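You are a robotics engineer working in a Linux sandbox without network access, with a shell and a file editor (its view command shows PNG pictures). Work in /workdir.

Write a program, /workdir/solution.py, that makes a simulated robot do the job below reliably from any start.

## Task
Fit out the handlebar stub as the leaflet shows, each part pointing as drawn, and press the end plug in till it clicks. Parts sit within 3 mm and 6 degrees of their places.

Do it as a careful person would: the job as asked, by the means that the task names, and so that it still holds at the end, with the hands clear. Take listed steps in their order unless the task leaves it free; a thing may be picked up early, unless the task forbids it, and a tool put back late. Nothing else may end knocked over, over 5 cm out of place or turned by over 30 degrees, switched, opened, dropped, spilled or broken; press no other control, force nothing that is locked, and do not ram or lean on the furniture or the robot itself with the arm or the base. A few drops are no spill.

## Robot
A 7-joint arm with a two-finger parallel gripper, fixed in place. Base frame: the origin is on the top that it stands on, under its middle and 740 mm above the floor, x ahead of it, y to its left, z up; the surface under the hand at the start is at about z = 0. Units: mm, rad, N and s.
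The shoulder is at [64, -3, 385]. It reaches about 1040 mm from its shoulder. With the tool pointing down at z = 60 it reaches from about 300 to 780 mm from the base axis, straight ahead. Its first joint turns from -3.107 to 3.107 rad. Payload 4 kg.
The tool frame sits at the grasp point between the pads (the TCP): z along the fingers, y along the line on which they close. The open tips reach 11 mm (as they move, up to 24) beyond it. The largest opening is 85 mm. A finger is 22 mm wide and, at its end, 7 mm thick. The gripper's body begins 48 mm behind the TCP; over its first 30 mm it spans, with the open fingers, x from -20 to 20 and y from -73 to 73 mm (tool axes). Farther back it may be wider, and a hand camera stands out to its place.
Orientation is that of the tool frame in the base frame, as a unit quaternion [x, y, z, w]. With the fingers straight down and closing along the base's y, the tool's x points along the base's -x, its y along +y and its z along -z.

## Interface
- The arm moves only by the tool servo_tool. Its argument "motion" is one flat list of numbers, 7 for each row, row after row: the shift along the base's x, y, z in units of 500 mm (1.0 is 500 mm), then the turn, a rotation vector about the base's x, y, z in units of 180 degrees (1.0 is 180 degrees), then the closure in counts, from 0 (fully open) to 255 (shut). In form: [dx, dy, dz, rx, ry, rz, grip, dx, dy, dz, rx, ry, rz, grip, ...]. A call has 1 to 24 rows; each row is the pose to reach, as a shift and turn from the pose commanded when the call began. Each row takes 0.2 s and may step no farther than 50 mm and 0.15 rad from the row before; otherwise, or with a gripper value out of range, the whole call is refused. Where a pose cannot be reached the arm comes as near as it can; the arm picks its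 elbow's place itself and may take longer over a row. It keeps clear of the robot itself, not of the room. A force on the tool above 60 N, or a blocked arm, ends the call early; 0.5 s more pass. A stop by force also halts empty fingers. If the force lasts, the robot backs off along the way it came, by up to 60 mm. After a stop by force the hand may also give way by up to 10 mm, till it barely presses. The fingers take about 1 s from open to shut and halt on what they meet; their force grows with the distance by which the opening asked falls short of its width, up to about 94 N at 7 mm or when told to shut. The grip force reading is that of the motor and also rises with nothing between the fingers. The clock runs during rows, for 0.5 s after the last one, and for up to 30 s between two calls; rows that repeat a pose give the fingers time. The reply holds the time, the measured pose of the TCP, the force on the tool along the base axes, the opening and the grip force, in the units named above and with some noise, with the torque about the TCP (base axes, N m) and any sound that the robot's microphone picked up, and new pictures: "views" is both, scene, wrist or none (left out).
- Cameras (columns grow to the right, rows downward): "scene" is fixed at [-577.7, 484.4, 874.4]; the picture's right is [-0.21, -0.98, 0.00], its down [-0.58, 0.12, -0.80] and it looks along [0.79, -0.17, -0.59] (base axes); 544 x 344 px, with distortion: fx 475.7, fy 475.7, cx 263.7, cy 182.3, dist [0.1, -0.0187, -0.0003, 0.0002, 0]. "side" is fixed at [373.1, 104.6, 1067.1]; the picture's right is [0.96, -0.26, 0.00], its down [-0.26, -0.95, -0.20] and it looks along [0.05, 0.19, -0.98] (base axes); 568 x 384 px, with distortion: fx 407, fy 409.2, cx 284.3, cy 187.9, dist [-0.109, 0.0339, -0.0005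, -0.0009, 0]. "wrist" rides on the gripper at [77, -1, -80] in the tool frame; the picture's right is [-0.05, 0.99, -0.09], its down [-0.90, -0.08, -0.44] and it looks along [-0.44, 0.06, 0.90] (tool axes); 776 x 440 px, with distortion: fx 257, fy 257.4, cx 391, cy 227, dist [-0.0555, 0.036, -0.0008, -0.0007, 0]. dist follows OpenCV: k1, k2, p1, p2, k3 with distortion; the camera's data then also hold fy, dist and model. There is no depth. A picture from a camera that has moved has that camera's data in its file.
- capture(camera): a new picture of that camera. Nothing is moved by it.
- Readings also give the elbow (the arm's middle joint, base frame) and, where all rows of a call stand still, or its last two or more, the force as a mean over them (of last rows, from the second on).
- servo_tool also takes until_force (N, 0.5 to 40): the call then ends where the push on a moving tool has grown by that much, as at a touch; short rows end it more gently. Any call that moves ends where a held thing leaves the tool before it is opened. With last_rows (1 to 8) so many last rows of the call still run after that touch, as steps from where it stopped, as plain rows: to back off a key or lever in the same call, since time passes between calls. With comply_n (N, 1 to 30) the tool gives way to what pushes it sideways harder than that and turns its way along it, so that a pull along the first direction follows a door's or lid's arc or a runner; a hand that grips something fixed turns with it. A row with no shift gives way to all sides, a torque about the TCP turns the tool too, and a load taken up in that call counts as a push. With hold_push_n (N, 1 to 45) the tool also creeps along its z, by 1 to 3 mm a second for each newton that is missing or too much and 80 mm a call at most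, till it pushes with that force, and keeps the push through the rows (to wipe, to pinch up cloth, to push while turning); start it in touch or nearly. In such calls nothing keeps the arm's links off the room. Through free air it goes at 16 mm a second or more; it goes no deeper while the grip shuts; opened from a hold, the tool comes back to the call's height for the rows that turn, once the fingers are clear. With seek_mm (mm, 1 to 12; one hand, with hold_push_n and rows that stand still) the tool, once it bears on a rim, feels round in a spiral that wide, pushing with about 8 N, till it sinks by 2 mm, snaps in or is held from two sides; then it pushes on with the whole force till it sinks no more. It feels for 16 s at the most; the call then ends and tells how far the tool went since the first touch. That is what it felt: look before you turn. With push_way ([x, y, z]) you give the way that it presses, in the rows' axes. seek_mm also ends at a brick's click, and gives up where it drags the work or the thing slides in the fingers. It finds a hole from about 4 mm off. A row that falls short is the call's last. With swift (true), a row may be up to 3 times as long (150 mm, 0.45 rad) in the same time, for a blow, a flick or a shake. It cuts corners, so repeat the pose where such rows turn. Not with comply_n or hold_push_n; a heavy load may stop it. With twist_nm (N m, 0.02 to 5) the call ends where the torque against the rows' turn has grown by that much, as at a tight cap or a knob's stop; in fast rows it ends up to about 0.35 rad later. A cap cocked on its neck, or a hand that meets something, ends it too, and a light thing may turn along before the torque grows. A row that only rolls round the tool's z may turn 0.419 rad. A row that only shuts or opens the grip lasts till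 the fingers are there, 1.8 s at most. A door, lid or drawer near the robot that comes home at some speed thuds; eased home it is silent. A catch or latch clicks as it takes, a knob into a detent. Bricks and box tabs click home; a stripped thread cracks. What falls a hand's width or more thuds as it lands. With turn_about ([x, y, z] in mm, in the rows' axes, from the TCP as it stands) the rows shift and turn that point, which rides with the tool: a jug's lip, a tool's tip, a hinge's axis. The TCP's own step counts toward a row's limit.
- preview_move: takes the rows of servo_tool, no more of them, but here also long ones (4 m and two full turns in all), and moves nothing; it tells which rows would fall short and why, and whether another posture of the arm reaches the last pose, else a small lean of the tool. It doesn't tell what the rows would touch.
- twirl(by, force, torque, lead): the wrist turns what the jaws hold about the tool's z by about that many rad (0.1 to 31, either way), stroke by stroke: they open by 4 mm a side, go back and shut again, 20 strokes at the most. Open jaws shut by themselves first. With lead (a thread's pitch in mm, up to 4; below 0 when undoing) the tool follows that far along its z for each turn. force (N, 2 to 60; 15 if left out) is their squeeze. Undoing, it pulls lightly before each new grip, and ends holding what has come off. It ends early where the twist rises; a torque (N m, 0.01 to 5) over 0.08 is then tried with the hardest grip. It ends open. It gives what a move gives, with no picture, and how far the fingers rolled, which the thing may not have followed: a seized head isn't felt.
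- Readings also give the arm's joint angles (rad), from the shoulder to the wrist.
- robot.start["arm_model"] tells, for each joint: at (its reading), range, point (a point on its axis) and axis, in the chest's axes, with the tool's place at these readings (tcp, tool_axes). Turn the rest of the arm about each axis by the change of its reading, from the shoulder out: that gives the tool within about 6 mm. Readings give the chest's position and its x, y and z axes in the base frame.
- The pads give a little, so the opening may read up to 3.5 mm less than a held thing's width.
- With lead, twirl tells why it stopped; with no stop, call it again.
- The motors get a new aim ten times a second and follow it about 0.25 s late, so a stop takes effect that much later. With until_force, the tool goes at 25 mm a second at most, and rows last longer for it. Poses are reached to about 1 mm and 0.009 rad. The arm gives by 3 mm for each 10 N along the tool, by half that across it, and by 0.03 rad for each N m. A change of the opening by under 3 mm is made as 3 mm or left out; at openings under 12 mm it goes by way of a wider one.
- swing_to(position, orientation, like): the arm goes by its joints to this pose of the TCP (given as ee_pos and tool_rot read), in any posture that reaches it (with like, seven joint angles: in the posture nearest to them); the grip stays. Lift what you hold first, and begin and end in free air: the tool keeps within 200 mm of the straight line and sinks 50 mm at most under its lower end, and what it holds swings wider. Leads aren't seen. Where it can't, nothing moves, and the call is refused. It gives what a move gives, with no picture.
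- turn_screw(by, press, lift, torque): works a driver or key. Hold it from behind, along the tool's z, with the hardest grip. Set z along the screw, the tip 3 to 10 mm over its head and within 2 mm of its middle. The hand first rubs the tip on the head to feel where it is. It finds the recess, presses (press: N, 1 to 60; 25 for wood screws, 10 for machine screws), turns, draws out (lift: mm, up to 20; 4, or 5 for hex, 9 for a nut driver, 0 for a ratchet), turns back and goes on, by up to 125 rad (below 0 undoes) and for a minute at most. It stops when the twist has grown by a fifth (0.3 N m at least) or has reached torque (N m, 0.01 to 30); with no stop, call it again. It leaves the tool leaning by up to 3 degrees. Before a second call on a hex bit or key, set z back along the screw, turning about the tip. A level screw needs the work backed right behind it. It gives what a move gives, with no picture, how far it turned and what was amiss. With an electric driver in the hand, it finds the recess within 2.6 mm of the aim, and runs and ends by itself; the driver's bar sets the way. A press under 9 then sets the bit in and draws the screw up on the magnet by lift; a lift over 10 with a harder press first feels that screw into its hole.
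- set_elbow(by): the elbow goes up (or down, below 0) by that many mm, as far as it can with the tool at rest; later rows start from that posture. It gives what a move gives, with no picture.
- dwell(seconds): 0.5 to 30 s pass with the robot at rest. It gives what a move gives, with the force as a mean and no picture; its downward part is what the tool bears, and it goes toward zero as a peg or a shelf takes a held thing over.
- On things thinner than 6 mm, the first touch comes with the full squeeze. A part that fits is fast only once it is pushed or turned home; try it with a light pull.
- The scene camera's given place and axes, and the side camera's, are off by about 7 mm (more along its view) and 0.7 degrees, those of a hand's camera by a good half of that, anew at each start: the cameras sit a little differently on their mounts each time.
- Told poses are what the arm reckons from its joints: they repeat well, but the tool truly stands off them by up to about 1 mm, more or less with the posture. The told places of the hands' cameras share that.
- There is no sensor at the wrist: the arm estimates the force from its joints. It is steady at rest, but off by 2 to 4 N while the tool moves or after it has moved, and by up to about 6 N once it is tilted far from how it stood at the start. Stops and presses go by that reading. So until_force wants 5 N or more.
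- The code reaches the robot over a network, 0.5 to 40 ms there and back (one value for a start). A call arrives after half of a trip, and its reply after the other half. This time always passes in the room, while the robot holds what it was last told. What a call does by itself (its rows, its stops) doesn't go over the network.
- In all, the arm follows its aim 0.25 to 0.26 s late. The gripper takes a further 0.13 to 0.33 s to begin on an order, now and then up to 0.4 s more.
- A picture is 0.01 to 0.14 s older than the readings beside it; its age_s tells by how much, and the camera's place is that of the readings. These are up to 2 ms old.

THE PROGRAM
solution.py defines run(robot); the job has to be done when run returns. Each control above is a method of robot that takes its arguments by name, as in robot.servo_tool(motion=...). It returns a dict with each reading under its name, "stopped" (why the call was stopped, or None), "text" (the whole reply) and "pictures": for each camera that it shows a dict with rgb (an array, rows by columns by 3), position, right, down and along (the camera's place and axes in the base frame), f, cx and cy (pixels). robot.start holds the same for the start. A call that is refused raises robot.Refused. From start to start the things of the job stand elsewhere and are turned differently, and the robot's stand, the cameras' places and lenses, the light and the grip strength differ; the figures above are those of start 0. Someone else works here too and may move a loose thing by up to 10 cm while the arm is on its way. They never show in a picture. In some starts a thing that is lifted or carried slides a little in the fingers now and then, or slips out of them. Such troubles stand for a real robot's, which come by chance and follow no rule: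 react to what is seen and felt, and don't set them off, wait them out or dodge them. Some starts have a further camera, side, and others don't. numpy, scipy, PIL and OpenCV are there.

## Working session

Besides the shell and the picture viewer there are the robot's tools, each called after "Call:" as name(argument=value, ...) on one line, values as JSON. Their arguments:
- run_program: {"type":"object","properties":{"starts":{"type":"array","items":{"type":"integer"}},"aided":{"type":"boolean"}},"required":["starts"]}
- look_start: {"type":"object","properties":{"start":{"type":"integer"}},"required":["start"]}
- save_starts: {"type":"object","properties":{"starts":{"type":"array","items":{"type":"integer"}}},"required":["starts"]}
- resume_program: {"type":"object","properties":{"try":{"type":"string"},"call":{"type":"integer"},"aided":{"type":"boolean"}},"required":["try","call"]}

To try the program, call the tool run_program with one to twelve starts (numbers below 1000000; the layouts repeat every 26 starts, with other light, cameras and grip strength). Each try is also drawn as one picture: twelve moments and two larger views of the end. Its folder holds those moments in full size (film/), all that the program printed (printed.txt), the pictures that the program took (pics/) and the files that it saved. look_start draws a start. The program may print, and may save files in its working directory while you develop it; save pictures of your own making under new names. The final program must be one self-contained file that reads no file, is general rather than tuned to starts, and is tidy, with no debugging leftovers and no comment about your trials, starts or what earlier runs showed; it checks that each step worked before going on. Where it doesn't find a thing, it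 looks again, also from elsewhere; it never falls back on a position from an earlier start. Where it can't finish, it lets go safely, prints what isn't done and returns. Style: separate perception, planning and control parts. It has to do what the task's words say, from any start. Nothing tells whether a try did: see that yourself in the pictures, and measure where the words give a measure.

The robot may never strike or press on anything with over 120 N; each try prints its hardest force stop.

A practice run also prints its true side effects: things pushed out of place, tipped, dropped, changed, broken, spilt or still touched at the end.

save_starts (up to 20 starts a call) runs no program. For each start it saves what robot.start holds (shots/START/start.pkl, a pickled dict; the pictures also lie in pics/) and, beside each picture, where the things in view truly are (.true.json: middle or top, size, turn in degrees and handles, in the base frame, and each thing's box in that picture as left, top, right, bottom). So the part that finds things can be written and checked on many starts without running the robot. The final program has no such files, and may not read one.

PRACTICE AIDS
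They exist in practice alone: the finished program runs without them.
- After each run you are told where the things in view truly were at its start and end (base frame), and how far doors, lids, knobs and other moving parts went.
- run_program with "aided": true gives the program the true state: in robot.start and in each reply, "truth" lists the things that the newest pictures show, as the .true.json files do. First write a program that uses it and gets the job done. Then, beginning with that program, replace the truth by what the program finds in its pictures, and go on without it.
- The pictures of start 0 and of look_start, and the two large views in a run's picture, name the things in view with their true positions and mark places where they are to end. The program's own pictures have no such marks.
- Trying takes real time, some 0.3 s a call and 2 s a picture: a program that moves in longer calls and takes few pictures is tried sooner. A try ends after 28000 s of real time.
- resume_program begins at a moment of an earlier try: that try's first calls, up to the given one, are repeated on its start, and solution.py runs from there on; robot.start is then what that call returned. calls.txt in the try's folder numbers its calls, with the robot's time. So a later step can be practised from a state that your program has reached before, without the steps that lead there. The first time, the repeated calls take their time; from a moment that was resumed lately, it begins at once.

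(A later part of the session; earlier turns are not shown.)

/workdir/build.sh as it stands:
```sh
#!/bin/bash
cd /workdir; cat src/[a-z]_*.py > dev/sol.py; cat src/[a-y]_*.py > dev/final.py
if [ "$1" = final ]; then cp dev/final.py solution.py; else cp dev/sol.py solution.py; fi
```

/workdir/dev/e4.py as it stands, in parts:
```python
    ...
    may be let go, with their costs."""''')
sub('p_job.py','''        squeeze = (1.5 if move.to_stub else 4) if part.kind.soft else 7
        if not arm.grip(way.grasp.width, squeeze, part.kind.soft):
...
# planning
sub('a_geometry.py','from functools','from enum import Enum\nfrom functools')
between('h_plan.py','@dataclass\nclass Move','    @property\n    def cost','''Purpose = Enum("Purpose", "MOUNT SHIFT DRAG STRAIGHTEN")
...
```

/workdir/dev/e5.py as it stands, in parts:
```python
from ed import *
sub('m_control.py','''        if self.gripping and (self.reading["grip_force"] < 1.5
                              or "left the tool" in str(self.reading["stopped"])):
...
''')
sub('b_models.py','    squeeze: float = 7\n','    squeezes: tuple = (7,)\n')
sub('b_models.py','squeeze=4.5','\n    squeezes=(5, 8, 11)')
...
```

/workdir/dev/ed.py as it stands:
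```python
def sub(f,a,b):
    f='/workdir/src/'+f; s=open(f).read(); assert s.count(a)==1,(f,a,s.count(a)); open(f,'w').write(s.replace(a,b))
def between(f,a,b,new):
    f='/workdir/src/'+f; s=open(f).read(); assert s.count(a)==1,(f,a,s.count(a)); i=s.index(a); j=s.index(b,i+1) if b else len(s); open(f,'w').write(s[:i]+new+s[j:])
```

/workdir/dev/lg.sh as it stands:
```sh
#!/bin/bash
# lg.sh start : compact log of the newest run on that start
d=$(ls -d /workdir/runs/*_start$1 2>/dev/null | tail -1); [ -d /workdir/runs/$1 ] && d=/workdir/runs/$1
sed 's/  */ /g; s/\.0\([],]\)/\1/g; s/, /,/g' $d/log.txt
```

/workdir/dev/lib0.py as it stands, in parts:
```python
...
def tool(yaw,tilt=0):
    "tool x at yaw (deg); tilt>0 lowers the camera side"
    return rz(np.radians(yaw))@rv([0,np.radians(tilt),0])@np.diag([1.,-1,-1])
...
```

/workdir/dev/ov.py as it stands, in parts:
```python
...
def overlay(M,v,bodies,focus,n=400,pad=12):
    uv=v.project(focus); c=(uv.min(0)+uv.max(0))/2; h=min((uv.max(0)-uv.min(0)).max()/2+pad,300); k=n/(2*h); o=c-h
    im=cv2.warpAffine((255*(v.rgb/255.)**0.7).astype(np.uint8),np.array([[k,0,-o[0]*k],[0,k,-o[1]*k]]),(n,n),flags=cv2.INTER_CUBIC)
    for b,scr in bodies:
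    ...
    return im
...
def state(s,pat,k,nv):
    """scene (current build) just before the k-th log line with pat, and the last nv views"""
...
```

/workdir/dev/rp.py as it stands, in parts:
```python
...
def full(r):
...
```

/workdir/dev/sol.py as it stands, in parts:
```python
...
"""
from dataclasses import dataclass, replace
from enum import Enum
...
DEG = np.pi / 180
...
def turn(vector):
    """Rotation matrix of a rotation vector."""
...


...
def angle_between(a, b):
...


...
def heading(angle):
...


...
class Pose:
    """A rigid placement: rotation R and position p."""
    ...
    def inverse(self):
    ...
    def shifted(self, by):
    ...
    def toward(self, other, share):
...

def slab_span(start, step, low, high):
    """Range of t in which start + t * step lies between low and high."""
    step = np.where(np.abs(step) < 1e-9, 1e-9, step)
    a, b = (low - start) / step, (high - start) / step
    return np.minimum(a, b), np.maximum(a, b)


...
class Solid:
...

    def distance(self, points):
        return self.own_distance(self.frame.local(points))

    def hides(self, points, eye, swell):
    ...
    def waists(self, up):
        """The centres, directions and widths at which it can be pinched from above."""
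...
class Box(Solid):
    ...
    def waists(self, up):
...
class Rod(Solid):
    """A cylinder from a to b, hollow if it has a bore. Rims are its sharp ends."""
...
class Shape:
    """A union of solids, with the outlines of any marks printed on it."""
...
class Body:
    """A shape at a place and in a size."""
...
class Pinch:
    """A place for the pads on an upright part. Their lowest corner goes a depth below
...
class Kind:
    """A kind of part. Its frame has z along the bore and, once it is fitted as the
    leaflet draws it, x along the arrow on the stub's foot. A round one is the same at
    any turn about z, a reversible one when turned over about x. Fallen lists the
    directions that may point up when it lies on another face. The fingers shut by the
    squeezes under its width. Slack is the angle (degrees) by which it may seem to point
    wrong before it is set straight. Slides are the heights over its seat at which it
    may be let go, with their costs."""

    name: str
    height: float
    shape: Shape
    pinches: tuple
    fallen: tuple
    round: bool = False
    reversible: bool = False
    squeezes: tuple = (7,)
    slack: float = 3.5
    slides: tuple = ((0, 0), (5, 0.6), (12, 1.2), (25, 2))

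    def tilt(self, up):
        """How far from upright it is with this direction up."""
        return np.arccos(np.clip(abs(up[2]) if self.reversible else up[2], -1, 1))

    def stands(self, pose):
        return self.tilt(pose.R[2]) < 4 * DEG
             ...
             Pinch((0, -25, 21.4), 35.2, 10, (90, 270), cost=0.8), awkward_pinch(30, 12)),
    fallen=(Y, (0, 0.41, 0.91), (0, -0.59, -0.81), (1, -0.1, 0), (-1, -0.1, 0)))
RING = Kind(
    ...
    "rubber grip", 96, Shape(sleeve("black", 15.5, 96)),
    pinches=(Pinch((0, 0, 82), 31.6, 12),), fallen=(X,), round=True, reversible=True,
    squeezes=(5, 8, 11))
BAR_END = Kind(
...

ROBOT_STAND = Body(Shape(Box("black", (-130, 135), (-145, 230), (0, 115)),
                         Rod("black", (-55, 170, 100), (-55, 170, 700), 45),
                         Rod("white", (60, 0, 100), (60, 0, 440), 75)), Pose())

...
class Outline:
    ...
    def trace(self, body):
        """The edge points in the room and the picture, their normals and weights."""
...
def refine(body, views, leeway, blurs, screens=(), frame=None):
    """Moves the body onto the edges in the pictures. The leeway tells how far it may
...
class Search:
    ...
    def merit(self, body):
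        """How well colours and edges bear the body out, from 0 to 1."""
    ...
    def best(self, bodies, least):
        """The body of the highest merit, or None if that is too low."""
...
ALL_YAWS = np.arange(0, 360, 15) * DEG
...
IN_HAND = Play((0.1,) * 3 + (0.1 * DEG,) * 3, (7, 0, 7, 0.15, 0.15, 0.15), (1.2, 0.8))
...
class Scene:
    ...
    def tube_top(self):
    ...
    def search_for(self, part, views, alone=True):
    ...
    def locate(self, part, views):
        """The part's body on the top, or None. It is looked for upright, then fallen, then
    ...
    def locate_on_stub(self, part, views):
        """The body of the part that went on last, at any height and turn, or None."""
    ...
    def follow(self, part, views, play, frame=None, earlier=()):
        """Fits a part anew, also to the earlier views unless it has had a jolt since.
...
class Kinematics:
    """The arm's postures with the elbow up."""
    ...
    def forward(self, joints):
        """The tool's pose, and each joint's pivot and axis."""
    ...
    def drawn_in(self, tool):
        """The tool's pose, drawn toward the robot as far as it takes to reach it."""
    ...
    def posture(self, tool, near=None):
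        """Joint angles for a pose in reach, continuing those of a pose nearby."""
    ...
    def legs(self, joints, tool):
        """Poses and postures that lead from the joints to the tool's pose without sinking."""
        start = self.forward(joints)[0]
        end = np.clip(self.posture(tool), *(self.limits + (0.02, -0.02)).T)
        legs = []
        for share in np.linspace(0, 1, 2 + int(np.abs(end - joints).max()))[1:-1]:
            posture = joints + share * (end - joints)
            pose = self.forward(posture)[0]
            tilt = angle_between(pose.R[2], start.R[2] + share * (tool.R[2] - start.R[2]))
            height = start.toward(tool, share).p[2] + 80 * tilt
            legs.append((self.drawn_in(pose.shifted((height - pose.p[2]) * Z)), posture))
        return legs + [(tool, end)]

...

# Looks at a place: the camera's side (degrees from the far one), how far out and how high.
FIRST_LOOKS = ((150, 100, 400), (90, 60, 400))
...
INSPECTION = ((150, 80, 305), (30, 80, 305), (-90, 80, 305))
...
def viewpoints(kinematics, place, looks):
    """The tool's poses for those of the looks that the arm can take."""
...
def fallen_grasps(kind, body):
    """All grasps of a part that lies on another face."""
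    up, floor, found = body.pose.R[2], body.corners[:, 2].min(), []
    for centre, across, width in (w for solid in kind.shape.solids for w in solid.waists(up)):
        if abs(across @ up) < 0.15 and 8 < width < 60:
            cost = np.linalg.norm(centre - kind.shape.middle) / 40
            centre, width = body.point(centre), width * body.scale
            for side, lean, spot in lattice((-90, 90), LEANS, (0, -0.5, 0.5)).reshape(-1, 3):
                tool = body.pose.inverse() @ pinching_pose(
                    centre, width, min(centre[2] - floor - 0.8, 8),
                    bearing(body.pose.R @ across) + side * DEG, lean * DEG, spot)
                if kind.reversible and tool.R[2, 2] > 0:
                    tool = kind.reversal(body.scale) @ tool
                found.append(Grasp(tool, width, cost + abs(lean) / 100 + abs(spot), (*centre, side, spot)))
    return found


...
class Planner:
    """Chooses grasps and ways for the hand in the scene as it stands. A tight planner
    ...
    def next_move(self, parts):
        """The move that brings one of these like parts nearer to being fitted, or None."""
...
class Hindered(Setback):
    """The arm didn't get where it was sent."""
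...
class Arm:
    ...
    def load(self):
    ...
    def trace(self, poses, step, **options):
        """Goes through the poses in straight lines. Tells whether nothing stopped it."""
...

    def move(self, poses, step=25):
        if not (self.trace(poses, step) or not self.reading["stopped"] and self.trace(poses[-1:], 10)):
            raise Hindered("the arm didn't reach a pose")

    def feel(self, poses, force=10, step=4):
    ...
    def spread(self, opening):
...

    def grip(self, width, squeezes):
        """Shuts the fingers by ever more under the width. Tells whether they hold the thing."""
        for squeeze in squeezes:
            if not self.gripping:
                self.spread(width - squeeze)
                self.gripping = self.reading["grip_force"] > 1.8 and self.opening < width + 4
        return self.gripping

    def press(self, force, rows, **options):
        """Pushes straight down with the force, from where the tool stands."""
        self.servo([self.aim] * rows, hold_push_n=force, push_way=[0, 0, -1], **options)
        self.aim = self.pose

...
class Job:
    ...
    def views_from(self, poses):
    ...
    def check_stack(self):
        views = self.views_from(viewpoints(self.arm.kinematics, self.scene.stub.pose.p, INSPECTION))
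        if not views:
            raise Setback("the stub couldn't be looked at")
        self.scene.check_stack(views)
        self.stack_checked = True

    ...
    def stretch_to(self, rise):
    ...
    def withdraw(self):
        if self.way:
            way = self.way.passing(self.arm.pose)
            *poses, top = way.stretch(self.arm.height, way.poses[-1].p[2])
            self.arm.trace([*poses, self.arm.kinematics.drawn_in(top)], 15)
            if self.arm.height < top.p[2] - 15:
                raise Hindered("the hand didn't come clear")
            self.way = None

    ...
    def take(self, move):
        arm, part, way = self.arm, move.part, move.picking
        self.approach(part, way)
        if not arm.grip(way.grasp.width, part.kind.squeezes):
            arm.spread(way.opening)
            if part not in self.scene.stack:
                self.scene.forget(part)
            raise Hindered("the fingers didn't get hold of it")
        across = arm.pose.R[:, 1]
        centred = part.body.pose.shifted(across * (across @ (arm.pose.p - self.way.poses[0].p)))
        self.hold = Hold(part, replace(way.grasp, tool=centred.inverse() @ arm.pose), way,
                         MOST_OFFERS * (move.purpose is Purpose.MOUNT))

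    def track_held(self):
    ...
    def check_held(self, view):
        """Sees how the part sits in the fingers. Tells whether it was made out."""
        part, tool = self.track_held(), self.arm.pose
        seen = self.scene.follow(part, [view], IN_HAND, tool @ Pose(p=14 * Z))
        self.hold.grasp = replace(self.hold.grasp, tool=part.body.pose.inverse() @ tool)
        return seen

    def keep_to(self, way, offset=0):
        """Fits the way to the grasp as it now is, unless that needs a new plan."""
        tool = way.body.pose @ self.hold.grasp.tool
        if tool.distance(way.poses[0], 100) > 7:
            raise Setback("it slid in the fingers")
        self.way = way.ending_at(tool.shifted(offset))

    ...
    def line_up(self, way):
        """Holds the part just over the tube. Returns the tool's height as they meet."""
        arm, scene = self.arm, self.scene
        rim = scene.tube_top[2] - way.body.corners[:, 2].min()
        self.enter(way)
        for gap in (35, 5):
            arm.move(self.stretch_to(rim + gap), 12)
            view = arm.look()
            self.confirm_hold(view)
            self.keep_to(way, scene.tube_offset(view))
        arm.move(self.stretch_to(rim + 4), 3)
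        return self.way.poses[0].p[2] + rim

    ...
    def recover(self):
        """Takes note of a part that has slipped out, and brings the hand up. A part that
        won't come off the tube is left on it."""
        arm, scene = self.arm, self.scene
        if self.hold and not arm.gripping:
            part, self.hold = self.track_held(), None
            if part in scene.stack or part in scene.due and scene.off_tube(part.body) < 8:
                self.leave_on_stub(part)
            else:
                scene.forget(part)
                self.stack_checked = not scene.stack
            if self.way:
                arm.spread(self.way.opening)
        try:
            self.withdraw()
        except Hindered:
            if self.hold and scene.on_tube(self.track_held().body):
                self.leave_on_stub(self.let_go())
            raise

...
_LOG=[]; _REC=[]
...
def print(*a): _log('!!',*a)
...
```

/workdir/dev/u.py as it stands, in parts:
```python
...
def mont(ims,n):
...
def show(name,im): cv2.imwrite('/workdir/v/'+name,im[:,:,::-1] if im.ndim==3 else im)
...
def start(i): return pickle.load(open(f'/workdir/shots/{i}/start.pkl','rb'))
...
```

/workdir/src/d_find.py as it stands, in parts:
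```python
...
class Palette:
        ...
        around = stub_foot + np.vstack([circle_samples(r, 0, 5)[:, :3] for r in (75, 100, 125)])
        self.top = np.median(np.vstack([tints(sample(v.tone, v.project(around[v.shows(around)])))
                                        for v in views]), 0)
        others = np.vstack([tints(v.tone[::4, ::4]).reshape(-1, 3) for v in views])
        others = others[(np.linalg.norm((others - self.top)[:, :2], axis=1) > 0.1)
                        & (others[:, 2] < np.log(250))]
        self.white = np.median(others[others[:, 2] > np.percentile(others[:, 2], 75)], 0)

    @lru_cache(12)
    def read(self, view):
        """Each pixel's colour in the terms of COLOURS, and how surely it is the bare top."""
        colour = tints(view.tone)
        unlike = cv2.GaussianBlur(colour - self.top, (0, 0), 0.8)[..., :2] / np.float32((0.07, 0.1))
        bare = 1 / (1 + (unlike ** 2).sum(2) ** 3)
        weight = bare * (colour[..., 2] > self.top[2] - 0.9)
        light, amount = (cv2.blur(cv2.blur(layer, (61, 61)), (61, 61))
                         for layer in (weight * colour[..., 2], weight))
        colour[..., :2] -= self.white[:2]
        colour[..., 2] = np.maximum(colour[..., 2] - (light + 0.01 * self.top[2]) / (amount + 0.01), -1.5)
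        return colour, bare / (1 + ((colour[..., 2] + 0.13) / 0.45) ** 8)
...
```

```bash
cd /workdir/dev && cat > t28.py <<'E'
from rp import *
import sol as N, glob,os
pts=[]
for d in sorted(glob.glob('/workdir/runs/0*'))[-45:]:
    if not os.path.exists(d+'/rec.pkl'): continue
    try: rec=pickle.load(open(d+'/rec.pkl','rb'))
    except Exception: continue
    K=N.Kinematics(rec[0][2])
    for name,k,r in rec:
        if isinstance(r,str):
            if 'like' in k:
                T=N.Pose(N.Rotation.from_quat(k['orientation']).as_matrix(),k['position']); q=K.posture(T,np.array(k['like'])); pts.append((*K.forward(q)[1][3],2))
        else: pts.append((*r['elbow'],1 if name=='swing_to' else 0))
pts=np.array(pts); im=np.full((500,500,3),255,np.uint8)
for c,col in ((0,(180,180,180)),(1,(0,160,0)),(2,(255,0,0))):
    for x,y,z,_ in pts[pts[:,3]==c]: cv2.circle(im,(int(x+150),int(380-y)),1+c//2*2,col,-1)
cv2.circle(im,(95,210),45,(0,0,255),1); cv2.circle(im,(214,383),3,(0,0,255),-1)
a=cv2.imread('/workdir/start0/pics/000_scene.png')[:,:,::-1]; a=cv2.resize(a,(790,500))
show('a.jpg',np.hstack([im,a]))
E
python t28.py
```

```text
(no output)
```

View /workdir/v/a.jpg

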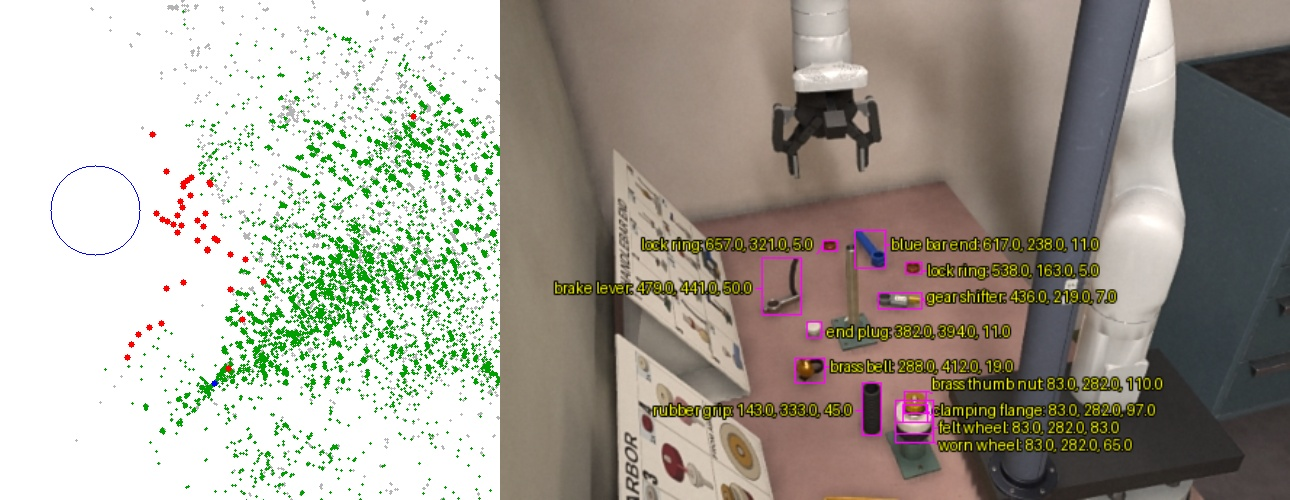

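```bash
cd /workdir && dev/lg.sh 10 | grep -E "PLAN|locate|!!" | tail -26 | cut -c1-200; echo; dev/lg.sh 13 | grep -E "PLAN|locate|!!|follow hand bell" | awk '/PLAN NONE/{f=1} f' | head -32 | cut -c1-200; cat dev/rp.py
```

```text
PLAN gear shifter stub [((-34,0,7),25,180,0) open 40 n2 c0.70 at [393,205,-5] tilt 0] [((-34,0,7),25,180,0) open 40 n2 c0.20 at [404,302,17] tilt 0] 1.6s
PLAN brake lever stub [((53,0,90),5,180,0) open 28 n2 c0.30 at [208,385,-5] tilt 0] [((53,0,90),5,180,0) open 19 n2 c0.20 at [404,302,31] tilt 0] 0.2s
!! Step 2,brake lever: it slid in the fingers.
PLAN bell SHIFT [[0,-22,29] w35 lean 20 open 53 n2 c1.57 at [562,269,34] tilt 83] [[0,-22,29] w35 lean -63 open 53 n2 c0.46 at [271,393,-5] tilt 0] 13.9s
!! Step 3,bell: a swing didn't reach its end.
 locate bell [266.6,405.4,8.5] yaw 34.0 up [0.98,-0.04,0.19] 0.57 0.6s | err [-412.7,-70.3,-2.4] yaw 94.0 tilt 79/0
PLAN NONE 5.4s
PLAN bell DRAG [[1,-13,12] w61 lean -5 open 79 n2 c0.00 at [267,405,9] tilt 79] [[1,-13,12] w61 lean -5 open 79 n2 c0.00 at [215,435,9] tilt 79] 3.4s
 locate bell [219,435.2,9.8] yaw 46.0 up [0.99,-0.06,0.1] 0.54 0.6s | err [-463.6,-39.6,-2] yaw 106.0 tilt 84/0
PLAN bell DRAG [[1,-14,10] w60 lean -5 open 78 n2 c0.00 at [219,435,10] tilt 84] [[1,-14,10] w60 lean -5 open 78 n2 c0.00 at [271,405,10] tilt 84] 6.9s
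!! Step 3,bell: things aren't where they were.
PLAN bell DRAG [[1,-13,12] w61 lean -5 open 79 n2 c0.00 at [216,436,9] tilt 71] [[1,-13,12] w61 lean -5 open 79 n2 c0.00 at [268,406,9] tilt 71] 4.3s
 locate bell [269.4,406,8.9] yaw 27.4 up [0.98,-0.02,0.19] 0.57 0.8s | err [-410.7,-69.4,-2.3] yaw 87.4 tilt 79/0
PLAN NONE 4.6s
PLAN NONE 3.5s
!! Step 3,bell: the hand has no way to it.
 locate bell [268.3,406.4,7.8] yaw 29.5 up [0.97,-0.04,0.24] 0.57 0.9s | err [-411.2,-69.1,-2.6] yaw 89.5 tilt 76/0
PLAN NONE 3.9s
PLAN NONE 3.4s
!! Step 3,bell: the hand has no way to it.
 locate bell [268.7,406.3,8] yaw 28.9 up [0.97,-0.03,0.23] 0.56 0.8s | err [-411,-69.1,-2.6] yaw 88.9 tilt 77/0
PLAN NONE 3.5s
PLAN NONE 3.4s
!! Step 3,bell: the hand has no way to it.
!! Stopped: too many tries failed.
!! Not done: the bell isn't fitted; the lock ring isn't fitted; the rubber grip isn't fitted; the lock ring isn't fitted; the bar end isn't fitted; the end plug isn't fitted.

PLAN NONE 5.9s
PLAN NONE 3.7s
!! Step 3,bell: the hand has no way to it.
 locate bell [345.9,796.3,13.7] yaw 50.5 up [1,-0.01,0.01] 0.6 0.8s | err [1.6,0.2,-1.8] yaw 66.5 tilt 89/68
PLAN bell SHIFT [[19,-3,6] w11 lean -50 open 29 n2 c4.39 at [346,796,14] tilt 89] [[19,-3,6] w11 lean -55 open 20 n3 c0.50 at [30,535,8] tilt 35] 8.8s
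 follow hand bell d [-0.2,1.9,-0.8] rot [-5.1,-0,-3.2] sup 0.31>0.47 | err [-0.1,-4.1,-9.8] yaw 20.7 tilt 40/20
!! Step 3,bell: it slid in the fingers.
 locate bell [344,792.9,13.4] yaw 19.9 up [1,-0.01,0.03] 0.6 0.6s | err [1.4,-0.6,-1.7] yaw 38.9 tilt 88/68
PLAN bell SHIFT [[19,-3,7] w11 lean -50 open 29 n2 c4.27 at [344,793,13] tilt 88] [[19,-3,7] w11 lean -54 open 20 n3 c0.50 at [30,535,7] tilt 35] 5.7s
 follow hand bell d [0,0.1,0] rot [0,0,-0] sup 0.30>0.31 | err [1.2,-3,-8.1] yaw 19.1 tilt 36/18
 locate bell [23.1,538.6,-3.9] yaw -24.7 up [0,0,1] 0.57 0.7s | err [-1.5,-0.4,-0.2] yaw -0.7 tilt 0/0
PLAN bell stub [((0,0,6),-35,90,0) open 48 n2 c1.70 at [23,539,-4] tilt 0] [((0,0,6),-35,90,0) open 39 n2 c2.20 at [202,558,73] tilt 0] 1.6s
 follow hand bell d [-0.5,0.4,-1.9] rot [-5.9,1.5,4] sup 0.29>0.66 | err [0.6,-0.9,1.2] yaw 1.4 tilt 3/2
!! Step 3,bell: it slid in the fingers.
 locate bell [21.4,535.9,-3.9] yaw -32.2 up [-0,-0,1] 0.56 0.6s | err [-1.6,-0.5,-0.2] yaw -0.2 tilt 0/0
PLAN bell stub [((0,0,6),-35,90,0) open 48 n2 c1.53 at [21,536,-4] tilt 0] [((0,0,6),-35,90,0) open 39 n2 c2.20 at [202,558,73] tilt 0] 1.7s
 follow hand bell d [0,0,-0] rot [0,0,-0] sup 0.63>0.63 | err [1.2,-0.9,-0] yaw -0.9 tilt 0/0
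 follow hand bell d [-0.4,-0.3,-1.1] rot [3.3,2.2,-2.6] sup 0.36>0.64 | err [0.5,-0.8,0.3] yaw -0.8 tilt 3/3
!! Step 3,bell: it slid in the fingers.
 locate bell [19.7,534.6,-3.9] yaw -27.7 up [0,-0,1] 0.56 0.7s | err [-1.4,-0.3,-0.2] yaw -0.7 tilt 0/0
PLAN bell stub [((0,0,6),-35,90,0) open 48 n2 c1.66 at [20,535,-4] tilt 0] [((0,0,6),-35,90,0) open 39 n2 c2.20 at [202,558,73] tilt 0] 1.8s
 follow hand bell d [0,-0.1,-0] rot [-0,0,0] sup 0.63>0.63 | err [1.2,-0.5,0.2] yaw 0.2 tilt 0/0
 follow hand bell d [-0.1,0.1,-0.1] rot [0,-0,-0] sup 0.59>0.60 | err [0.3,-0.4,-0.3] yaw 0.2 tilt 0/0
 follow hand bell d [-0.1,-0,-0.1] rot [0,0,-0] sup 0.58>0.60 | err [0.5,-0.6,0.3] yaw 0.4 tilt 0/0
PLAN bell stub [((0,0,6),45,105,0) open 39 n2 c0.20 at [202,558,48] tilt 0] [((0,0,6),45,105,0) open 39 n2 c0.20 at [202,558,48] tilt 0] 0.4s
PLAN lock ring stub [((0,0,5),45,0,0) open 50 n2 c0.90 at [469,638,-4] tilt 0] [((0,0,5),45,0,0) open 41 n2 c0.20 at [202,558,60] tilt 0] 8.9s
!! Step 4,lock ring: it slid in the fingers.
PLAN rubber grip stub [((0,0,82),0,0,0) open 50 n2 c0.00 at [446,487,-4] tilt 0] [((0,0,82),0,0,0) open 41 n2 c0.20 at [202,558,70] tilt 0] 0.1s
!! Step 5,rubber grip: it slid in the fingers.
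!! Step 5,rubber grip: it stuck on the tube.
!! Step 5,rubber grip: it slid in the fingers.
!! Step 5,rubber grip: it slipped out of the fingers.
"""offline replay of a recorded try"""
import sys,glob,pickle,importlib.util; sys.path.insert(0,'/workdir/dev')
import numpy as np, cv2
from u import mont,show
def rundir(r):
    return sorted(glob.glob(f'/workdir/runs/*_start{r}'))[-1] if str(r).isdigit() else '/workdir/runs/'+r
def module(path):
    sp=importlib.util.spec_from_file_location('m'+str(abs(hash(path))),path); m=importlib.util.module_from_spec(sp); sys.modules[sp.name]=m; sp.loader.exec_module(m); return m
def full(r):
    r=dict(r); r['pictures']={k:dict(p,rgb=cv2.imdecode(p['rgb'],1)) for k,p in r['pictures'].items()}; return r
class End(BaseException): pass
class Replay:
    class Refused(Exception): pass
    def __init__(s,rec,upto): s.rec=rec; s.i=0; s.upto=upto; s.start=full(rec[0][2])
    def __getattr__(s,name):
        def f(**k):
            s.i+=1
            if s.i>s.upto or s.i>=len(s.rec): raise End
            n,kk,r=s.rec[s.i]; assert n==name,(s.i,n,name)
            if isinstance(r,str): raise s.Refused(r)
            return full(r)
        return f
def replay(r,upto=1e9,new=False):
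    d=rundir(r); M=module('/workdir/dev/sol.py' if new else d+'/solution.py'); rec=pickle.load(open(d+'/rec.pkl','rb'))
    job=M.Job(M._Proxy(Replay(rec,upto)))
    try: job.run()
    except End: pass
    return M,job
```

```bash
cd /workdir && cat dev/ed.py && cat > /tmp/e.py <<'E'
import sys; sys.path.insert(0,'/workdir/dev')
from ed import *
sub('a_geometry','''from dataclasses import''','''from copy import copy
from dataclasses import''')
sub('a_geometry','''def slab_span(''','''class SkewPose(Pose):
    """A placement that also squashes."""

    def local(self, points):
        return (np.asarray(points) - self.p) @ np.linalg.inv(self.R).T


def slab_span(''')
sub('a_geometry','''    def distance(self, points):
        return np.minimum.reduce([s.distance(points) for s in self.solids])
''','''    def flattened(self, across, share):
        """The shape as it looks when it is squashed to a share of its width."""
        squash = np.eye(3) + (share - 1) * np.outer(across, across)
        solids = [copy(solid) for solid in self.solids]
        for solid in solids:
            solid.frame = SkewPose(squash @ solid.frame.R, solid.frame.p)
        return Shape(*solids)

    def distance(self, points):
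        return np.minimum.reduce([s.distance(points) for s in self.solids])
''')
sub('b_models','''    directions that may point up when it lies on another face. The fingers shut by the
    squeezes under its width. Slack is the angle (degrees) by which it may seem to point
    wrong before it is set straight. Slides are the heights over its seat at which it
    may be let go, with their costs."""
''','''    directions that may point up when it lies on another face. Spans are the centres,
    directions and widths of pinches over several of its solids. Slack is the angle
    (degrees) by which it may seem to point wrong before it is set straight. Slides are
    the heights over its seat at which it may be let go, with their costs."""
''')
sub('b_models','''    round: bool = False
    reversible: bool = False
    squeezes: tuple = (7,)
''','''    spans: tuple = ()
    round: bool = False
    reversible: bool = False
    soft: bool = False
''')
sub('b_models','''(1, -0.1, 0), (-1, -0.1, 0)))''','''(1, -0.1, 0.1), (-1, -0.1, 0.1)),
    spans=((np.array([0, -12.9, 15.5]), Y, 56),))''')
sub('b_models','''    pinches=(Pinch((0, 0, 82), 31.6, 12),), fallen=(X,), round=True, reversible=True,
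    squeezes=(5, 8, 11))''','''    pinches=(Pinch((0, 0, 82), 31, 12),), fallen=(X,), round=True, reversible=True, soft=True)''')
sub('b_models','''ROBOT_STAND = Body(Shape(Box("black", (-130, 135), (-145, 230), (0, 115)),
                         Rod("black", (-55, 170, 100), (-55, 170, 700), 45),
''','''MAST = np.array([-70, 115])
ROBOT_STAND = Body(Shape(Box("black", (-130, 135), (-145, 230), (0, 115)),
                         Rod("black", (*MAST, 100), (*MAST, 700), 90),
''')
sub('h_plan','''    for centre, across, width in (w for solid in kind.shape.solids for w in solid.waists(up)):
        if abs(across @ up) < 0.15 and 8 < width < 60:
            cost = np.linalg.norm(centre - kind.shape.middle) / 40
''','''    for centre, across, width in chain(kind.spans, *[s.waists(up) for s in kind.shape.solids]):
        if abs(across @ up) < 0.3 and 8 < width < 60:
            cost = np.linalg.norm(centre - kind.shape.middle) / 40 + 2 * (abs(across @ up) > 0.15)
''')
sub('a_geometry','''lru_cache

import cv2''','''lru_cache
from itertools import chain

import cv2''')
between('h_plan','''        end = np.clip(self.posture(tool)''','''# Looks at a place''','''        low, high = (self.limits + (0.02, -0.02)).T
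        end, legs = np.clip(self.posture(tool), low, high), []
        for share in np.linspace(0, 1, 2 + int(np.abs(end - joints).max()))[1:-1]:
            posture = joints + share * (end - joints)
            pose = self.forward(posture)[0]
            tilt = angle_between(pose.R[2], start.R[2] + share * (tool.R[2] - start.R[2]))
            height = start.toward(tool, share).p[2] + 80 * tilt
            raised = self.posture(self.drawn_in(pose.shifted((height - pose.p[2]) * Z)), posture)
            raised[5] = min(raised[5], high[5] - 0.05)
            legs.append((self.forward(raised)[0], posture))
        return legs + [(tool, end)]

    def strain(self, joints):
        """Grows from 0 as joints come near their ends and the upper arm near the robot's
        mast; over 1 the other joints can't make up for it."""
        upper_arm = np.linspace(self.shoulder, self.forward(joints)[1][3], 20)[:, :2]
        crowding = max(0, 140 - np.linalg.norm(upper_arm - MAST, axis=1).min()) / 60
        joints = joints.copy()
        if abs(joints[5]) < 0.25:
            joints[4], joints[6] = 0, joints[4] + joints[6]
        room = np.minimum(joints - self.limits[:, 0], self.limits[:, 1] - joints)
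        return crowding + max(0, 0.7 - 2 * room[[4, 6]].min(), 1.2 - 6 * room[[0, 1, 5]].min())


''')
sub('m_control','''    def move(self, poses, step=25):
        if not (self.trace(poses, step) or not self.reading["stopped"] and self.trace(poses[-1:], 10)):
            raise Hindered("the arm didn't reach a pose")
''','''    def reach(self, poses, step):
        """Goes through the poses, and makes up for ending short. Tells whether it got there."""
        return self.trace(poses, step) or not self.reading["stopped"] and self.trace(poses[-1:], 10)

    def move(self, poses, step=25):
        if not self.reach(poses, step):
            raise Hindered("the arm didn't reach a pose")
''')
sub('m_control','''    def grip(self, width, squeezes):
        """Shuts the fingers by ever more under the width. Tells whether they hold the thing."""
        for squeeze in squeezes:''','''    def grip(self, width, soft):
        """Shuts the fingers on a thing, a soft one till it is felt. Tells whether they hold it."""
        for squeeze in (5, 8) if soft else (7,):''')
sub('m_control','''    def press(self''','''    def ease(self, width):
        """Lets a soft thing spring round again. It is then held too lightly to be felt."""
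        self.spread(width - 1.2)

    def press(self''')
sub('p_job','self.arm.trace([*poses, self.arm.kinematics.drawn_in(top)], 15)','self.arm.reach([*poses, self.arm.kinematics.drawn_in(top)], 15)')
sub('p_job','part.kind.squeezes','part.kind.soft')
between('p_job','''        part, tool = self.track_held(), self.arm.pose
''','''    def keep_to''','''        part, grasp, tool = self.track_held(), self.hold.grasp, self.arm.pose
        if part.kind.soft:
            share = min(1, (self.arm.opening + 0.9) / grasp.width)
            part.body = replace(part.body, shape=part.kind.shape.flattened(grasp.tool.R[:, 1], share))
        seen = self.scene.follow(part, [view], IN_HAND, tool @ Pose(p=14 * Z))
        part.body = replace(part.body, shape=part.kind.shape)
        self.hold.grasp = replace(grasp, tool=part.body.pose.inverse() @ tool)
        return seen

''')
sub('p_job','''        for gap in (35, 5):
            arm.move(self.stretch_to(rim + gap), 12)
''','''        for gap, lightly in ((35, False), (5, self.hold.part.kind.soft)):
            arm.move(self.stretch_to(rim + gap), 12)
            if lightly:
                arm.ease(way.grasp.width)
''')
sub('p_job','''        if self.hold and not arm.gripping:
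''','''        if self.hold and self.hold.part.kind.soft:
            arm.grip(self.hold.grasp.width, soft=True)
        if self.hold and not arm.gripping:
''')
E
python /tmp/e.py && ./build.sh && cat src/d_find.py | sed -n 55,148p
```

```text
def sub(f,a,b):
    f='/workdir/src/'+f; s=open(f).read(); assert s.count(a)==1,(f,a,s.count(a)); open(f,'w').write(s.replace(a,b))
def between(f,a,b,new):
    f='/workdir/src/'+f; s=open(f).read(); assert s.count(a)==1,(f,a,s.count(a)); i=s.index(a); j=s.index(b,i+1) if b else len(s); open(f,'w').write(s[:i]+new+s[j:])Traceback (most recent call last):
  File "/tmp/e.py", line 3, in <module>
    sub('a_geometry','''from dataclasses import''','''from copy import copy
    ~~~^^^^^^^^^^^^^^^^^^^^^^^^^^^^^^^^^^^^^^^^^^^^^^^^^^^^^^^^^^^^^^^^^^^^
    from dataclasses import''')
    ^^^^^^^^^^^^^^^^^^^^^^^^^^^
  File "/workdir/dev/ed.py", line 2, in sub
    f='/workdir/src/'+f; s=open(f).read(); assert s.count(a)==1,(f,a,s.count(a)); open(f,'w').write(s.replace(a,b))
                           ~~~~^^^
FileNotFoundError: [Errno 2] No such file or directory: '/workdir/src/a_geometry'
```

```bash
cd /workdir && sed -i "s#f='/workdir/src/'+f;#f='/workdir/src/'+f.removesuffix('.py')+'.py';#" dev/ed.py && python /tmp/e.py && ./build.sh && cat src/d_find.py | sed -n 55,148p
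```

```text
                         for layer in (weight * colour[..., 2], weight))
        colour[..., :2] -= self.white[:2]
        colour[..., 2] = np.maximum(colour[..., 2] - (light + 0.01 * self.top[2]) / (amount + 0.01), -1.5)
        return colour, bare / (1 + ((colour[..., 2] + 0.13) / 0.45) ** 8)

    def bulk(self, view, width):
        """The pixels of things that are wider than this in every way."""
        radius = width / 2 * view.focus[0] / max(view.pose.p[2], 100)
        covered = np.uint8(cv2.blur(self.read(view)[1], (9, 9)) < 0.7)
        depth = cv2.distanceTransform(covered, cv2.DIST_L2, 5)
        return cv2.distanceTransform(np.uint8(depth < radius), cv2.DIST_L2, 5) < radius + 2

    @lru_cache(40)
    def evidence(self, view, name):
        """Per pixel: 1 where it has the named colour, -1 where it is the bare top."""
        colour, bare = self.read(view)
        usual, spread = np.float32(COLOURS[name])
        likeness = np.minimum(2 * np.exp(-0.5 * (((colour - usual) / spread) ** 2).sum(2)), 1)
        return (1 - bare) * (1.3 * likeness - 0.3) - bare * (0.3 if name == "steel" else 1)


class Search:
    """Looks for one shape in some views, beside bodies that are known. If it stands
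    alone on the top, these and all bulky things are left out of the pictures."""

    def __init__(self, shape, scale, views, palette, known=(), alone=True):
        self.shape, self.scale, self.views, self.known = shape, scale, views, known
        width = np.ptp(shape.corners, axis=0).min() + 40
        self.open = [np.float32(~(view.mask(known) | palette.bulk(view, width) if alone else view.mask([])))
                     for view in views]
        self.evidence = [{name: palette.evidence(view, name) * unmasked for name in shape.paint}
                         for view, unmasked in zip(views, self.open)]

    def seeds(self, places, allowed, count):
        """Those of a grid of places round which the shape's colours gather most."""
        seen = sum(sample(o, v.project(places)) for v, o in zip(self.views, self.open))
        pitch, score = places[1, 0, 0] - places[0, 0, 0], 1.0 * (allowed & (seen > 1.5))
        for name in self.shape.paint:
            total = sum(sample(e[name], v.project(places)) for v, e in zip(self.views, self.evidence))
            score *= 0.01 + ndimage.gaussian_filter(np.maximum(total / (seen + len(self.views) / 2), 0), 12 / pitch)
        peaks = (score == ndimage.maximum_filter(score, round(40 / pitch))) & (score > score.max() / 5)
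        return places[peaks][np.argsort(-score[peaks])[:count]]

    def weigh(self, turns, middles, stride):
        """The colours' evidence for each place of the middle and each turn."""
        total, centre = np.zeros((len(middles), len(turns))), middles.mean(0)
        for view, evidence in zip(self.views, self.evidence):
            shifts = np.float32(view.project(middles) - view.project(centre))
            for name, (points, normals) in self.shape.paint.items():
                facing = np.float32(unit(view.pose.p - centre) @ turns @ normals[::stride].T)
                arms = (points[::stride] - self.shape.middle) * self.scale
                pixels = np.float32(view.project(centre + arms @ turns.transpose(0, 2, 1)))
                for k, shown in enumerate(facing > 0.05):
                    found = sample(evidence[name], pixels[k, shown] + shifts[:, None])
                    total[:, k] += found @ facing[k, shown]
        return total

    def guesses(self, seeds, level, rests, yaws, stride=1):
        """Bodies that lie on the top near the seeds, the best in colour first."""
        reach = 4 * round(max(np.ptp(self.shape.corners, axis=0).max() / 9, 3))
        span, found = np.arange(-min(reach, 48), min(reach, 48) + 1, 4), []
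        for rest in rests:
            turns = np.array([turn(Z * yaw) @ rest for yaw in yaws])
            height = level + 0.3 + self.shape.standing_height(rest[2]) * self.scale
            for x, y, _ in seeds:
                middles = lattice(x + span, y + span, [height]).reshape(-1, 3)
                total = self.weigh(turns, middles, stride)
                best = total.max(0)
                for k in np.flatnonzero(best >= ndimage.maximum_filter(best, 7, mode="wrap")):
                    origin = middles[total[:, k].argmax()] - turns[k] @ self.shape.middle * self.scale
                    found.append((best[k], Body(self.shape, Pose(turns[k], origin), self.scale)))
        found.sort(key=lambda guess: -guess[0])
        return [body for total, body in found if total > 0.5 * abs(found[0][0])]

    def colour_share(self, body):
        """How much of what the views show of the body has its colours."""
        total, bound = 0, 3
        for view, evidence, unmasked in zip(self.views, self.evidence, self.open):
            eye = unit(view.pose.p - body.middle) @ body.pose.R
            for name, (points, normals) in self.shape.paint.items():
                points = body.point(points)
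                weights = np.maximum(normals @ eye, 0) * view.shows(points, self.known)
                total += sample(evidence[name], view.project(points)) @ weights
                bound += sample(unmasked, view.project(points)) @ weights
        return total / bound

    def merit(self, body):
        """How well colours and edges bear the body out, from 0 to 1."""
        return np.sqrt(max(self.colour_share(body), 0) * support(body, self.views, self.known))

    def best(self, bodies, least):
        """The body of the highest merit, or None if that is too low."""
        merits = [self.merit(body) for body in bodies]
        return bodies[np.argmax(merits)] if max(merits, default=0) > least else None
```

```bash
cd /workdir && cat > /tmp/e.py <<'E'
import sys; sys.path.insert(0,'/workdir/dev')
from ed import *
between('f_scene','''        """The body of the part that went on last''','''    def find_missing''','''        """The body of the part that went on last, or None. It may be at any height and
        turn, or hang cocked on the tube's end."""
        search, seat = self.search_for(part, views, alone=False), self.seat(part)
        turns = [seat.pose.R @ turn(Z * yaw) for yaw in ([0] if part.kind.round else ALL_YAWS)]
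        level = [Pose(rotation, seat.pose.p + rise * Z) for rotation in turns
                 for rise in np.arange(0, self.tube_top[2] - seat.pose.p[2] + 1, 8)]
        cocked = [Pose(turn(heading(side) * 12 * DEG) @ rotation, self.tube_top - 4 * Z)
                  for rotation in turns for side in ALL_YAWS[::3]]
        bodies = []
        for poses, leeway in ((level, (0.2, 0.2, 1, 0.005, 0.005, 0.2)), (cocked, (1, 1, 1, 0.1, 0.1, 0.2))):
            bodies += [refine(guess, views, leeway, (4, 2.5, 1.5, 1), search.known, guess.pose)
                       for guess in sorted(map(seat.at, poses), key=search.colour_share)[-4:]]
        return search.best(bodies, 0.33)

''')
E
python /tmp/e.py && ./build.sh && cd dev && cat > t29.py <<'E'
from ov import *
import time
ims=[]
for s,k in ((11,1),(12,1)):
    N,sc,V=state(s,'locate on stub',k,3); part=sc.stack[-1]; t=time.time(); b=sc.locate_on_stub(part,V); print(N._LOG[-1],b and sc.search_for(part,V,False).merit(b))
    ims+=[overlay(N,v,[(b,sc.bodies(part))] if b else [],sc.tube_top+np.array([[-50,-50,0],[50,50,90],[50,-50,90],[-50,50,90]])) for v in V[:2]]
show('a.jpg',mont(ims,4))
N,sc,V=state(10,'PLAN NONE',1,3); part=sc.parts[2]; part.body=sc.locate(part,V); P=N.Planner(sc,sc.hand,sc.kin); P.next_move([part]); print(N._LOG[-2:])
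E
timeout 570 python t29.py
```

```text
    locate on stub rubber grip None 0.9s  None
    locate on stub rubber grip [410.2, 493.0, 209.8] yaw 42.9 up [-0.06, -0.1, 0.99] 0.7s  | err [-0.2, 0.0, 1.1] yaw 0.0 tilt 7/7 0.9174592941786079
['    locate bell [266.0, 405.6, 8.4] yaw 36.4 up [0.97, -0.06, 0.24] 0.57 0.7s  | err [-162.9, -93.0, -58.6] yaw -6.6 tilt 76/3', 'PLAN bell SHIFT [[3.0, -13.0, 14.0] w56 lean 30 open 74 n2 c0.65 at [266.0, 406.0, 8.0] tilt 76] [[3.0, -13.0, 14.0] w56 lean -46 open 74 n2 c0.57 at [596.0, 90.0, -5.0] tilt 0] 10.6s']
```

View /workdir/v/a.jpg

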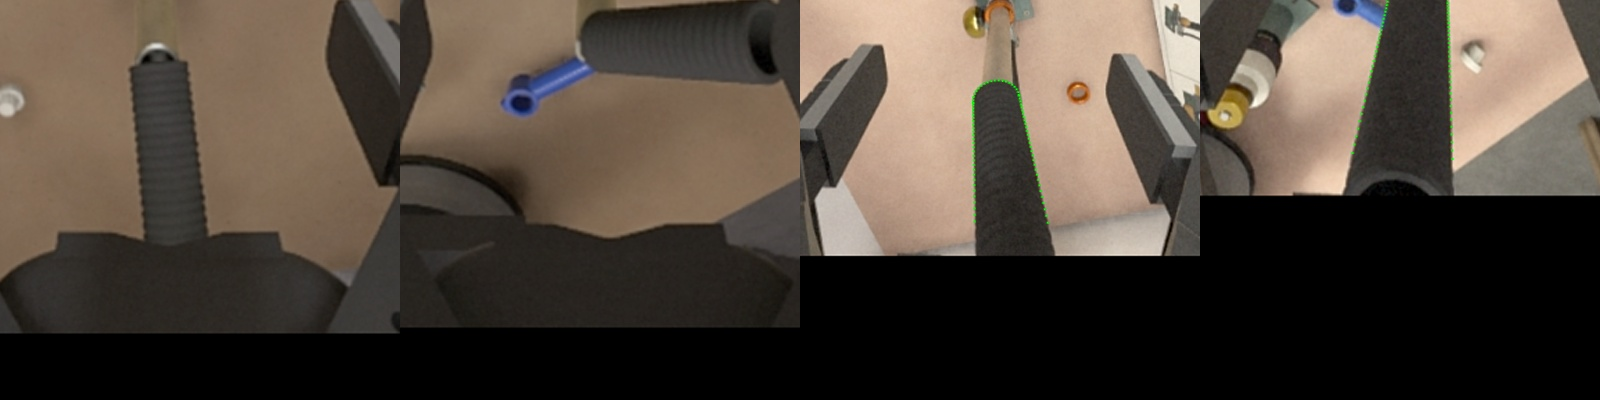

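```bash
cd /workdir && cat > /tmp/e.py <<'E'
import sys; sys.path.insert(0,'/workdir/dev')
from ed import *
sub('f_scene','''        cocked = [Pose(turn(heading(side) * 12 * DEG) @ rotation, self.tube_top - 4 * Z)
                  for rotation in turns for side in ALL_YAWS[::3]]''','''        cocked = [Pose(turn(heading(side) * tilt * DEG) @ rotation, self.tube_top - 4 * Z)
                  for rotation in turns for side in ALL_YAWS[::2] for tilt in (12, 28)]''')
sub('p_job','''        views = self.views_from(viewpoints(self.arm.kinematics, self.scene.stub.pose.p, INSPECTION))
''','''        place = self.scene.stub.pose.p + self.scene.stack[-1].kind.height / 2 * Z
        views = self.views_from(viewpoints(self.arm.kinematics, place, INSPECTION))
''')
E
python /tmp/e.py && ./build.sh
```

```text
(no output)
```

Call:
run_program(starts=[14,15,16,17], aided=true)

```text
start 14: the program ran to its end; ended at 1033 s after 434 calls; force stops 1, the hardest at 60 N; side effects: none; picture: runs/022_start14/film.png
truly, at the start (base frame, mm): gear shifter middle [711.0, 252.0, -2.0], turned -36.0 degrees; brake lever middle [326.0, 179.0, 41.0], turned 43.0 degrees; brass bell middle [502.0, 109.0, 10.0], turned 97.0 degrees; lock ring middle [444.0, 334.0, -3.0], turned -94.0 degrees; rubber grip middle [518.0, 180.0, 36.0], turned 146.0 degrees; lock ring middle [493.0, 341.0, -3.0], turned 126.0 degrees; blue bar end middle [556.0, -13.0, 3.0], turned 12.0 degrees; end plug middle [619.0, 287.0, 3.0], turned 110.0 degrees; brass thumb nut middle [166.0, 198.0, 100.0], turned 2.0 degrees; clamping flange middle [166.0, 198.0, 87.0], turned 2.0 degrees; felt wheel middle [166.0, 198.0, 74.0], turned 2.0 degrees; worn wheel middle [166.0, 198.0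, 56.0], turned 2.0 degrees; arbor shaft middle [166.0, 198.0, 53.0], turned 2.0 degrees; handlebar leaflet middle [535.0, 524.0, 134.0], turned 1.0 degrees
truly, at the end (base frame, mm): gear shifter middle [429.0, 217.0, 19.0], turned 6.0 degrees; brake lever middle [475.0, 222.0, 75.0], turned 6.0 degrees; brass bell middle [457.0, 208.0, 59.0], turned 6.0 degrees; lock ring middle [456.0, 220.0, 56.0], turned 66.0 degrees; rubber grip middle [456.0, 220.0, 106.0], turned 151.0 degrees; lock ring middle [456.0, 220.0, 155.0], turned 164.0 degrees; blue bar end middle [498.0, 222.0, 171.0], turned 2.0 degrees; end plug middle [456.0, 220.0, 182.0], turned -22.0 degrees; brass thumb nut middle [166.0, 198.0, 100.0], turned 2.0 degrees; clamping flange middle [166.0, 198.0, 87.0], turned 2.0 degrees; felt wheel middle [166.0, 198.0, 74.0], turned 2.0 degrees; worn wheel middle [166.0, 198.0, 56.0], turned 2.0 degrees; handlebar leaflet middle [535.0, 524.0, 134.0], turned 1.0 degrees

start 15: the program ran to its end; ended at 939 s after 431 calls; force stops 0; side effects: none; picture: runs/022_start15/film.png
truly, at the start (base frame, mm): gear shifter middle [740.0, -262.0, 0.0], turned -13.0 degrees; brake lever middle [498.0, 96.0, 44.0], turned -103.0 degrees; brass bell middle [558.0, -203.0, 12.0], turned 30.0 degrees; lock ring middle [464.0, -229.0, -2.0], turned -38.0 degrees; rubber grip middle [392.0, 112.0, 39.0], turned -58.0 degrees; lock ring middle [376.0, -281.0, -2.0], turned 78.0 degrees; blue bar end middle [411.0, -53.0, 4.0], turned 36.0 degrees; end plug middle [614.0, -112.0, 4.0], turned -92.0 degrees
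truly, at the end (base frame, mm): gear shifter middle [461.0, -108.0, 21.0], turned -47.0 degrees; brake lever middle [494.0, -143.0, 79.0], turned -47.0 degrees; brass bell middle [471.0, -137.0, 63.0], turned -47.0 degrees; lock ring middle [479.0, -128.0, 60.0], turned -56.0 degrees; rubber grip middle [480.0, -128.0, 112.0], turned -11.0 degrees; lock ring middle [480.0, -128.0, 163.0], turned -89.0 degrees; blue bar end middle [510.0, -161.0, 179.0], turned -48.0 degrees; end plug middle [480.0, -128.0, 191.0], turned 12.0 degrees; brass thumb nut middle [273.0, 76.0, 106.0], turned -47.0 degrees; clamping flange middle [273.0, 76.0, 93.0], turned -47.0 degrees; felt wheel middle [273.0, 76.0, 79.0], turned -47.0 degrees; worn wheel middle [273.0, 76.0, 61.0], turned -47.0 degrees; arbor shaft middle [273.0, 76.0, 57.0], turned -47.0 degrees; handlebar leaflet middle [793.0, -11.0, 123.0], turned -47.0 degrees

start 16: the program ran to its end; ended at 1728 s after 742 calls; force stops 0; side effects: none; picture: runs/022_start16/film.png
truly, at the start (base frame, mm): gear shifter middle [202.0, 675.0, 2.0], turned 105.0 degrees; brake lever middle [114.0, 467.0, 46.0], turned -5.0 degrees; brass bell middle [367.0, 790.0, 15.0], turned -101.0 degrees; lock ring middle [-18.0, 538.0, 0.0], turned 122.0 degrees; rubber grip middle [86.0, 373.0, 42.0], turned -104.0 degrees; lock ring middle [361.0, 469.0, 0.0], turned 102.0 degrees; blue bar end middle [283.0, 382.0, 7.0], turned 50.0 degrees; end plug middle [303.0, 526.0, 7.0], turned -171.0 degrees
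truly, at the end (base frame, mm): gear shifter middle [167.0, 505.0, 24.0], turned 43.0 degrees; brake lever middle [201.0, 538.0, 81.0], turned 43.0 degrees; brass bell middle [195.0, 515.0, 65.0], turned 44.0 degrees; lock ring middle [187.0, 524.0, 62.0], turned 106.0 degrees; rubber grip middle [186.0, 524.0, 113.0], turned 27.0 degrees; lock ring middle [187.0, 524.0, 164.0], turned -80.0 degrees; blue bar end middle [219.0, 553.0, 180.0], turned 42.0 degrees; end plug middle [187.0, 524.0, 192.0], turned 36.0 degrees; brass thumb nut middle [-19.0, 319.0, 98.0], turned 43.0 degrees; clamping flange middle [-19.0, 319.0, 86.0], turned 43.0 degrees; felt wheel middle [-19.0, 319.0, 73.0], turned 43.0 degrees; worn wheel middle [-19.0, 319.0, 57.0], turned 43.0 degrees; arbor shaft middle [-19.0, 319.0, 54.0], turned 43.0 degrees; handlebar leaflet middle [84.0, 842.0, 128.0], turned 43.0 degrees

start 17: the program ran to its end; ended at 1418 s after 595 calls; force stops 0; side effects: none; picture: runs/022_start17/film.png
truly, at the start (base frame, mm): gear shifter middle [781.0, 123.0, 0.0], turned -54.0 degrees; brake lever middle [501.0, 192.0, 42.0], turned -33.0 degrees; brass bell middle [544.0, 108.0, 12.0], turned -87.0 degrees; lock ring middle [468.0, 357.0, -2.0], turned 19.0 degrees; rubber grip middle [388.0, 355.0, 37.0], turned -163.0 degrees; lock ring middle [597.0, 303.0, -2.0], turned 158.0 degrees; blue bar end middle [629.0, 221.0, 4.0], turned 50.0 degrees; end plug middle [431.0, 249.0, 4.0], turned -5.0 degrees; brass thumb nut middle [229.0, 257.0, 110.0], turned -2.0 degrees; clamping flange middle [229.0, 257.0, 96.0], turned -2.0 degrees; felt wheel middle [229.0, 257.0, 82.0], turned -2.0 degrees; worn wheel middle [229.0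, 257.0, 63.0], turned -2.0 degrees; arbor shaft middle [229.0, 257.0, 60.0], turned -2.0 degrees; arbor leaflet middle [121.0, 581.0, 137.0], turned -2.0 degrees
truly, at the end (base frame, mm): gear shifter middle [494.0, 251.0, 20.0], turned 11.0 degrees; brake lever middle [538.0, 257.0, 75.0], turned 1.0 degrees; brass bell middle [518.0, 244.0, 60.0], turned -4.0 degrees; lock ring middle [519.0, 256.0, 57.0], turned 138.0 degrees; rubber grip middle [519.0, 257.0, 106.0], turned 88.0 degrees; lock ring middle [519.0, 256.0, 154.0], turned -131.0 degrees; blue bar end middle [561.0, 254.0, 169.0], turned -3.0 degrees; end plug middle [519.0, 256.0, 180.0], turned 97.0 degrees; brass thumb nut middle [229.0, 257.0, 110.0], turned -2.0 degrees; clamping flange middle [229.0, 257.0, 96.0], turned -2.0 degrees; felt wheel middle [229.0, 257.0, 82.0], turned -2.0 degrees; worn wheel middle [229.0, 257.0, 63.0], turned -2.0 degrees; arbor shaft middle [229.0, 257.0, 60.0], turned -2.0 degrees; handlebar leaflet middle [689.0, 536.0, 137.0], turned -4.0 degrees
```

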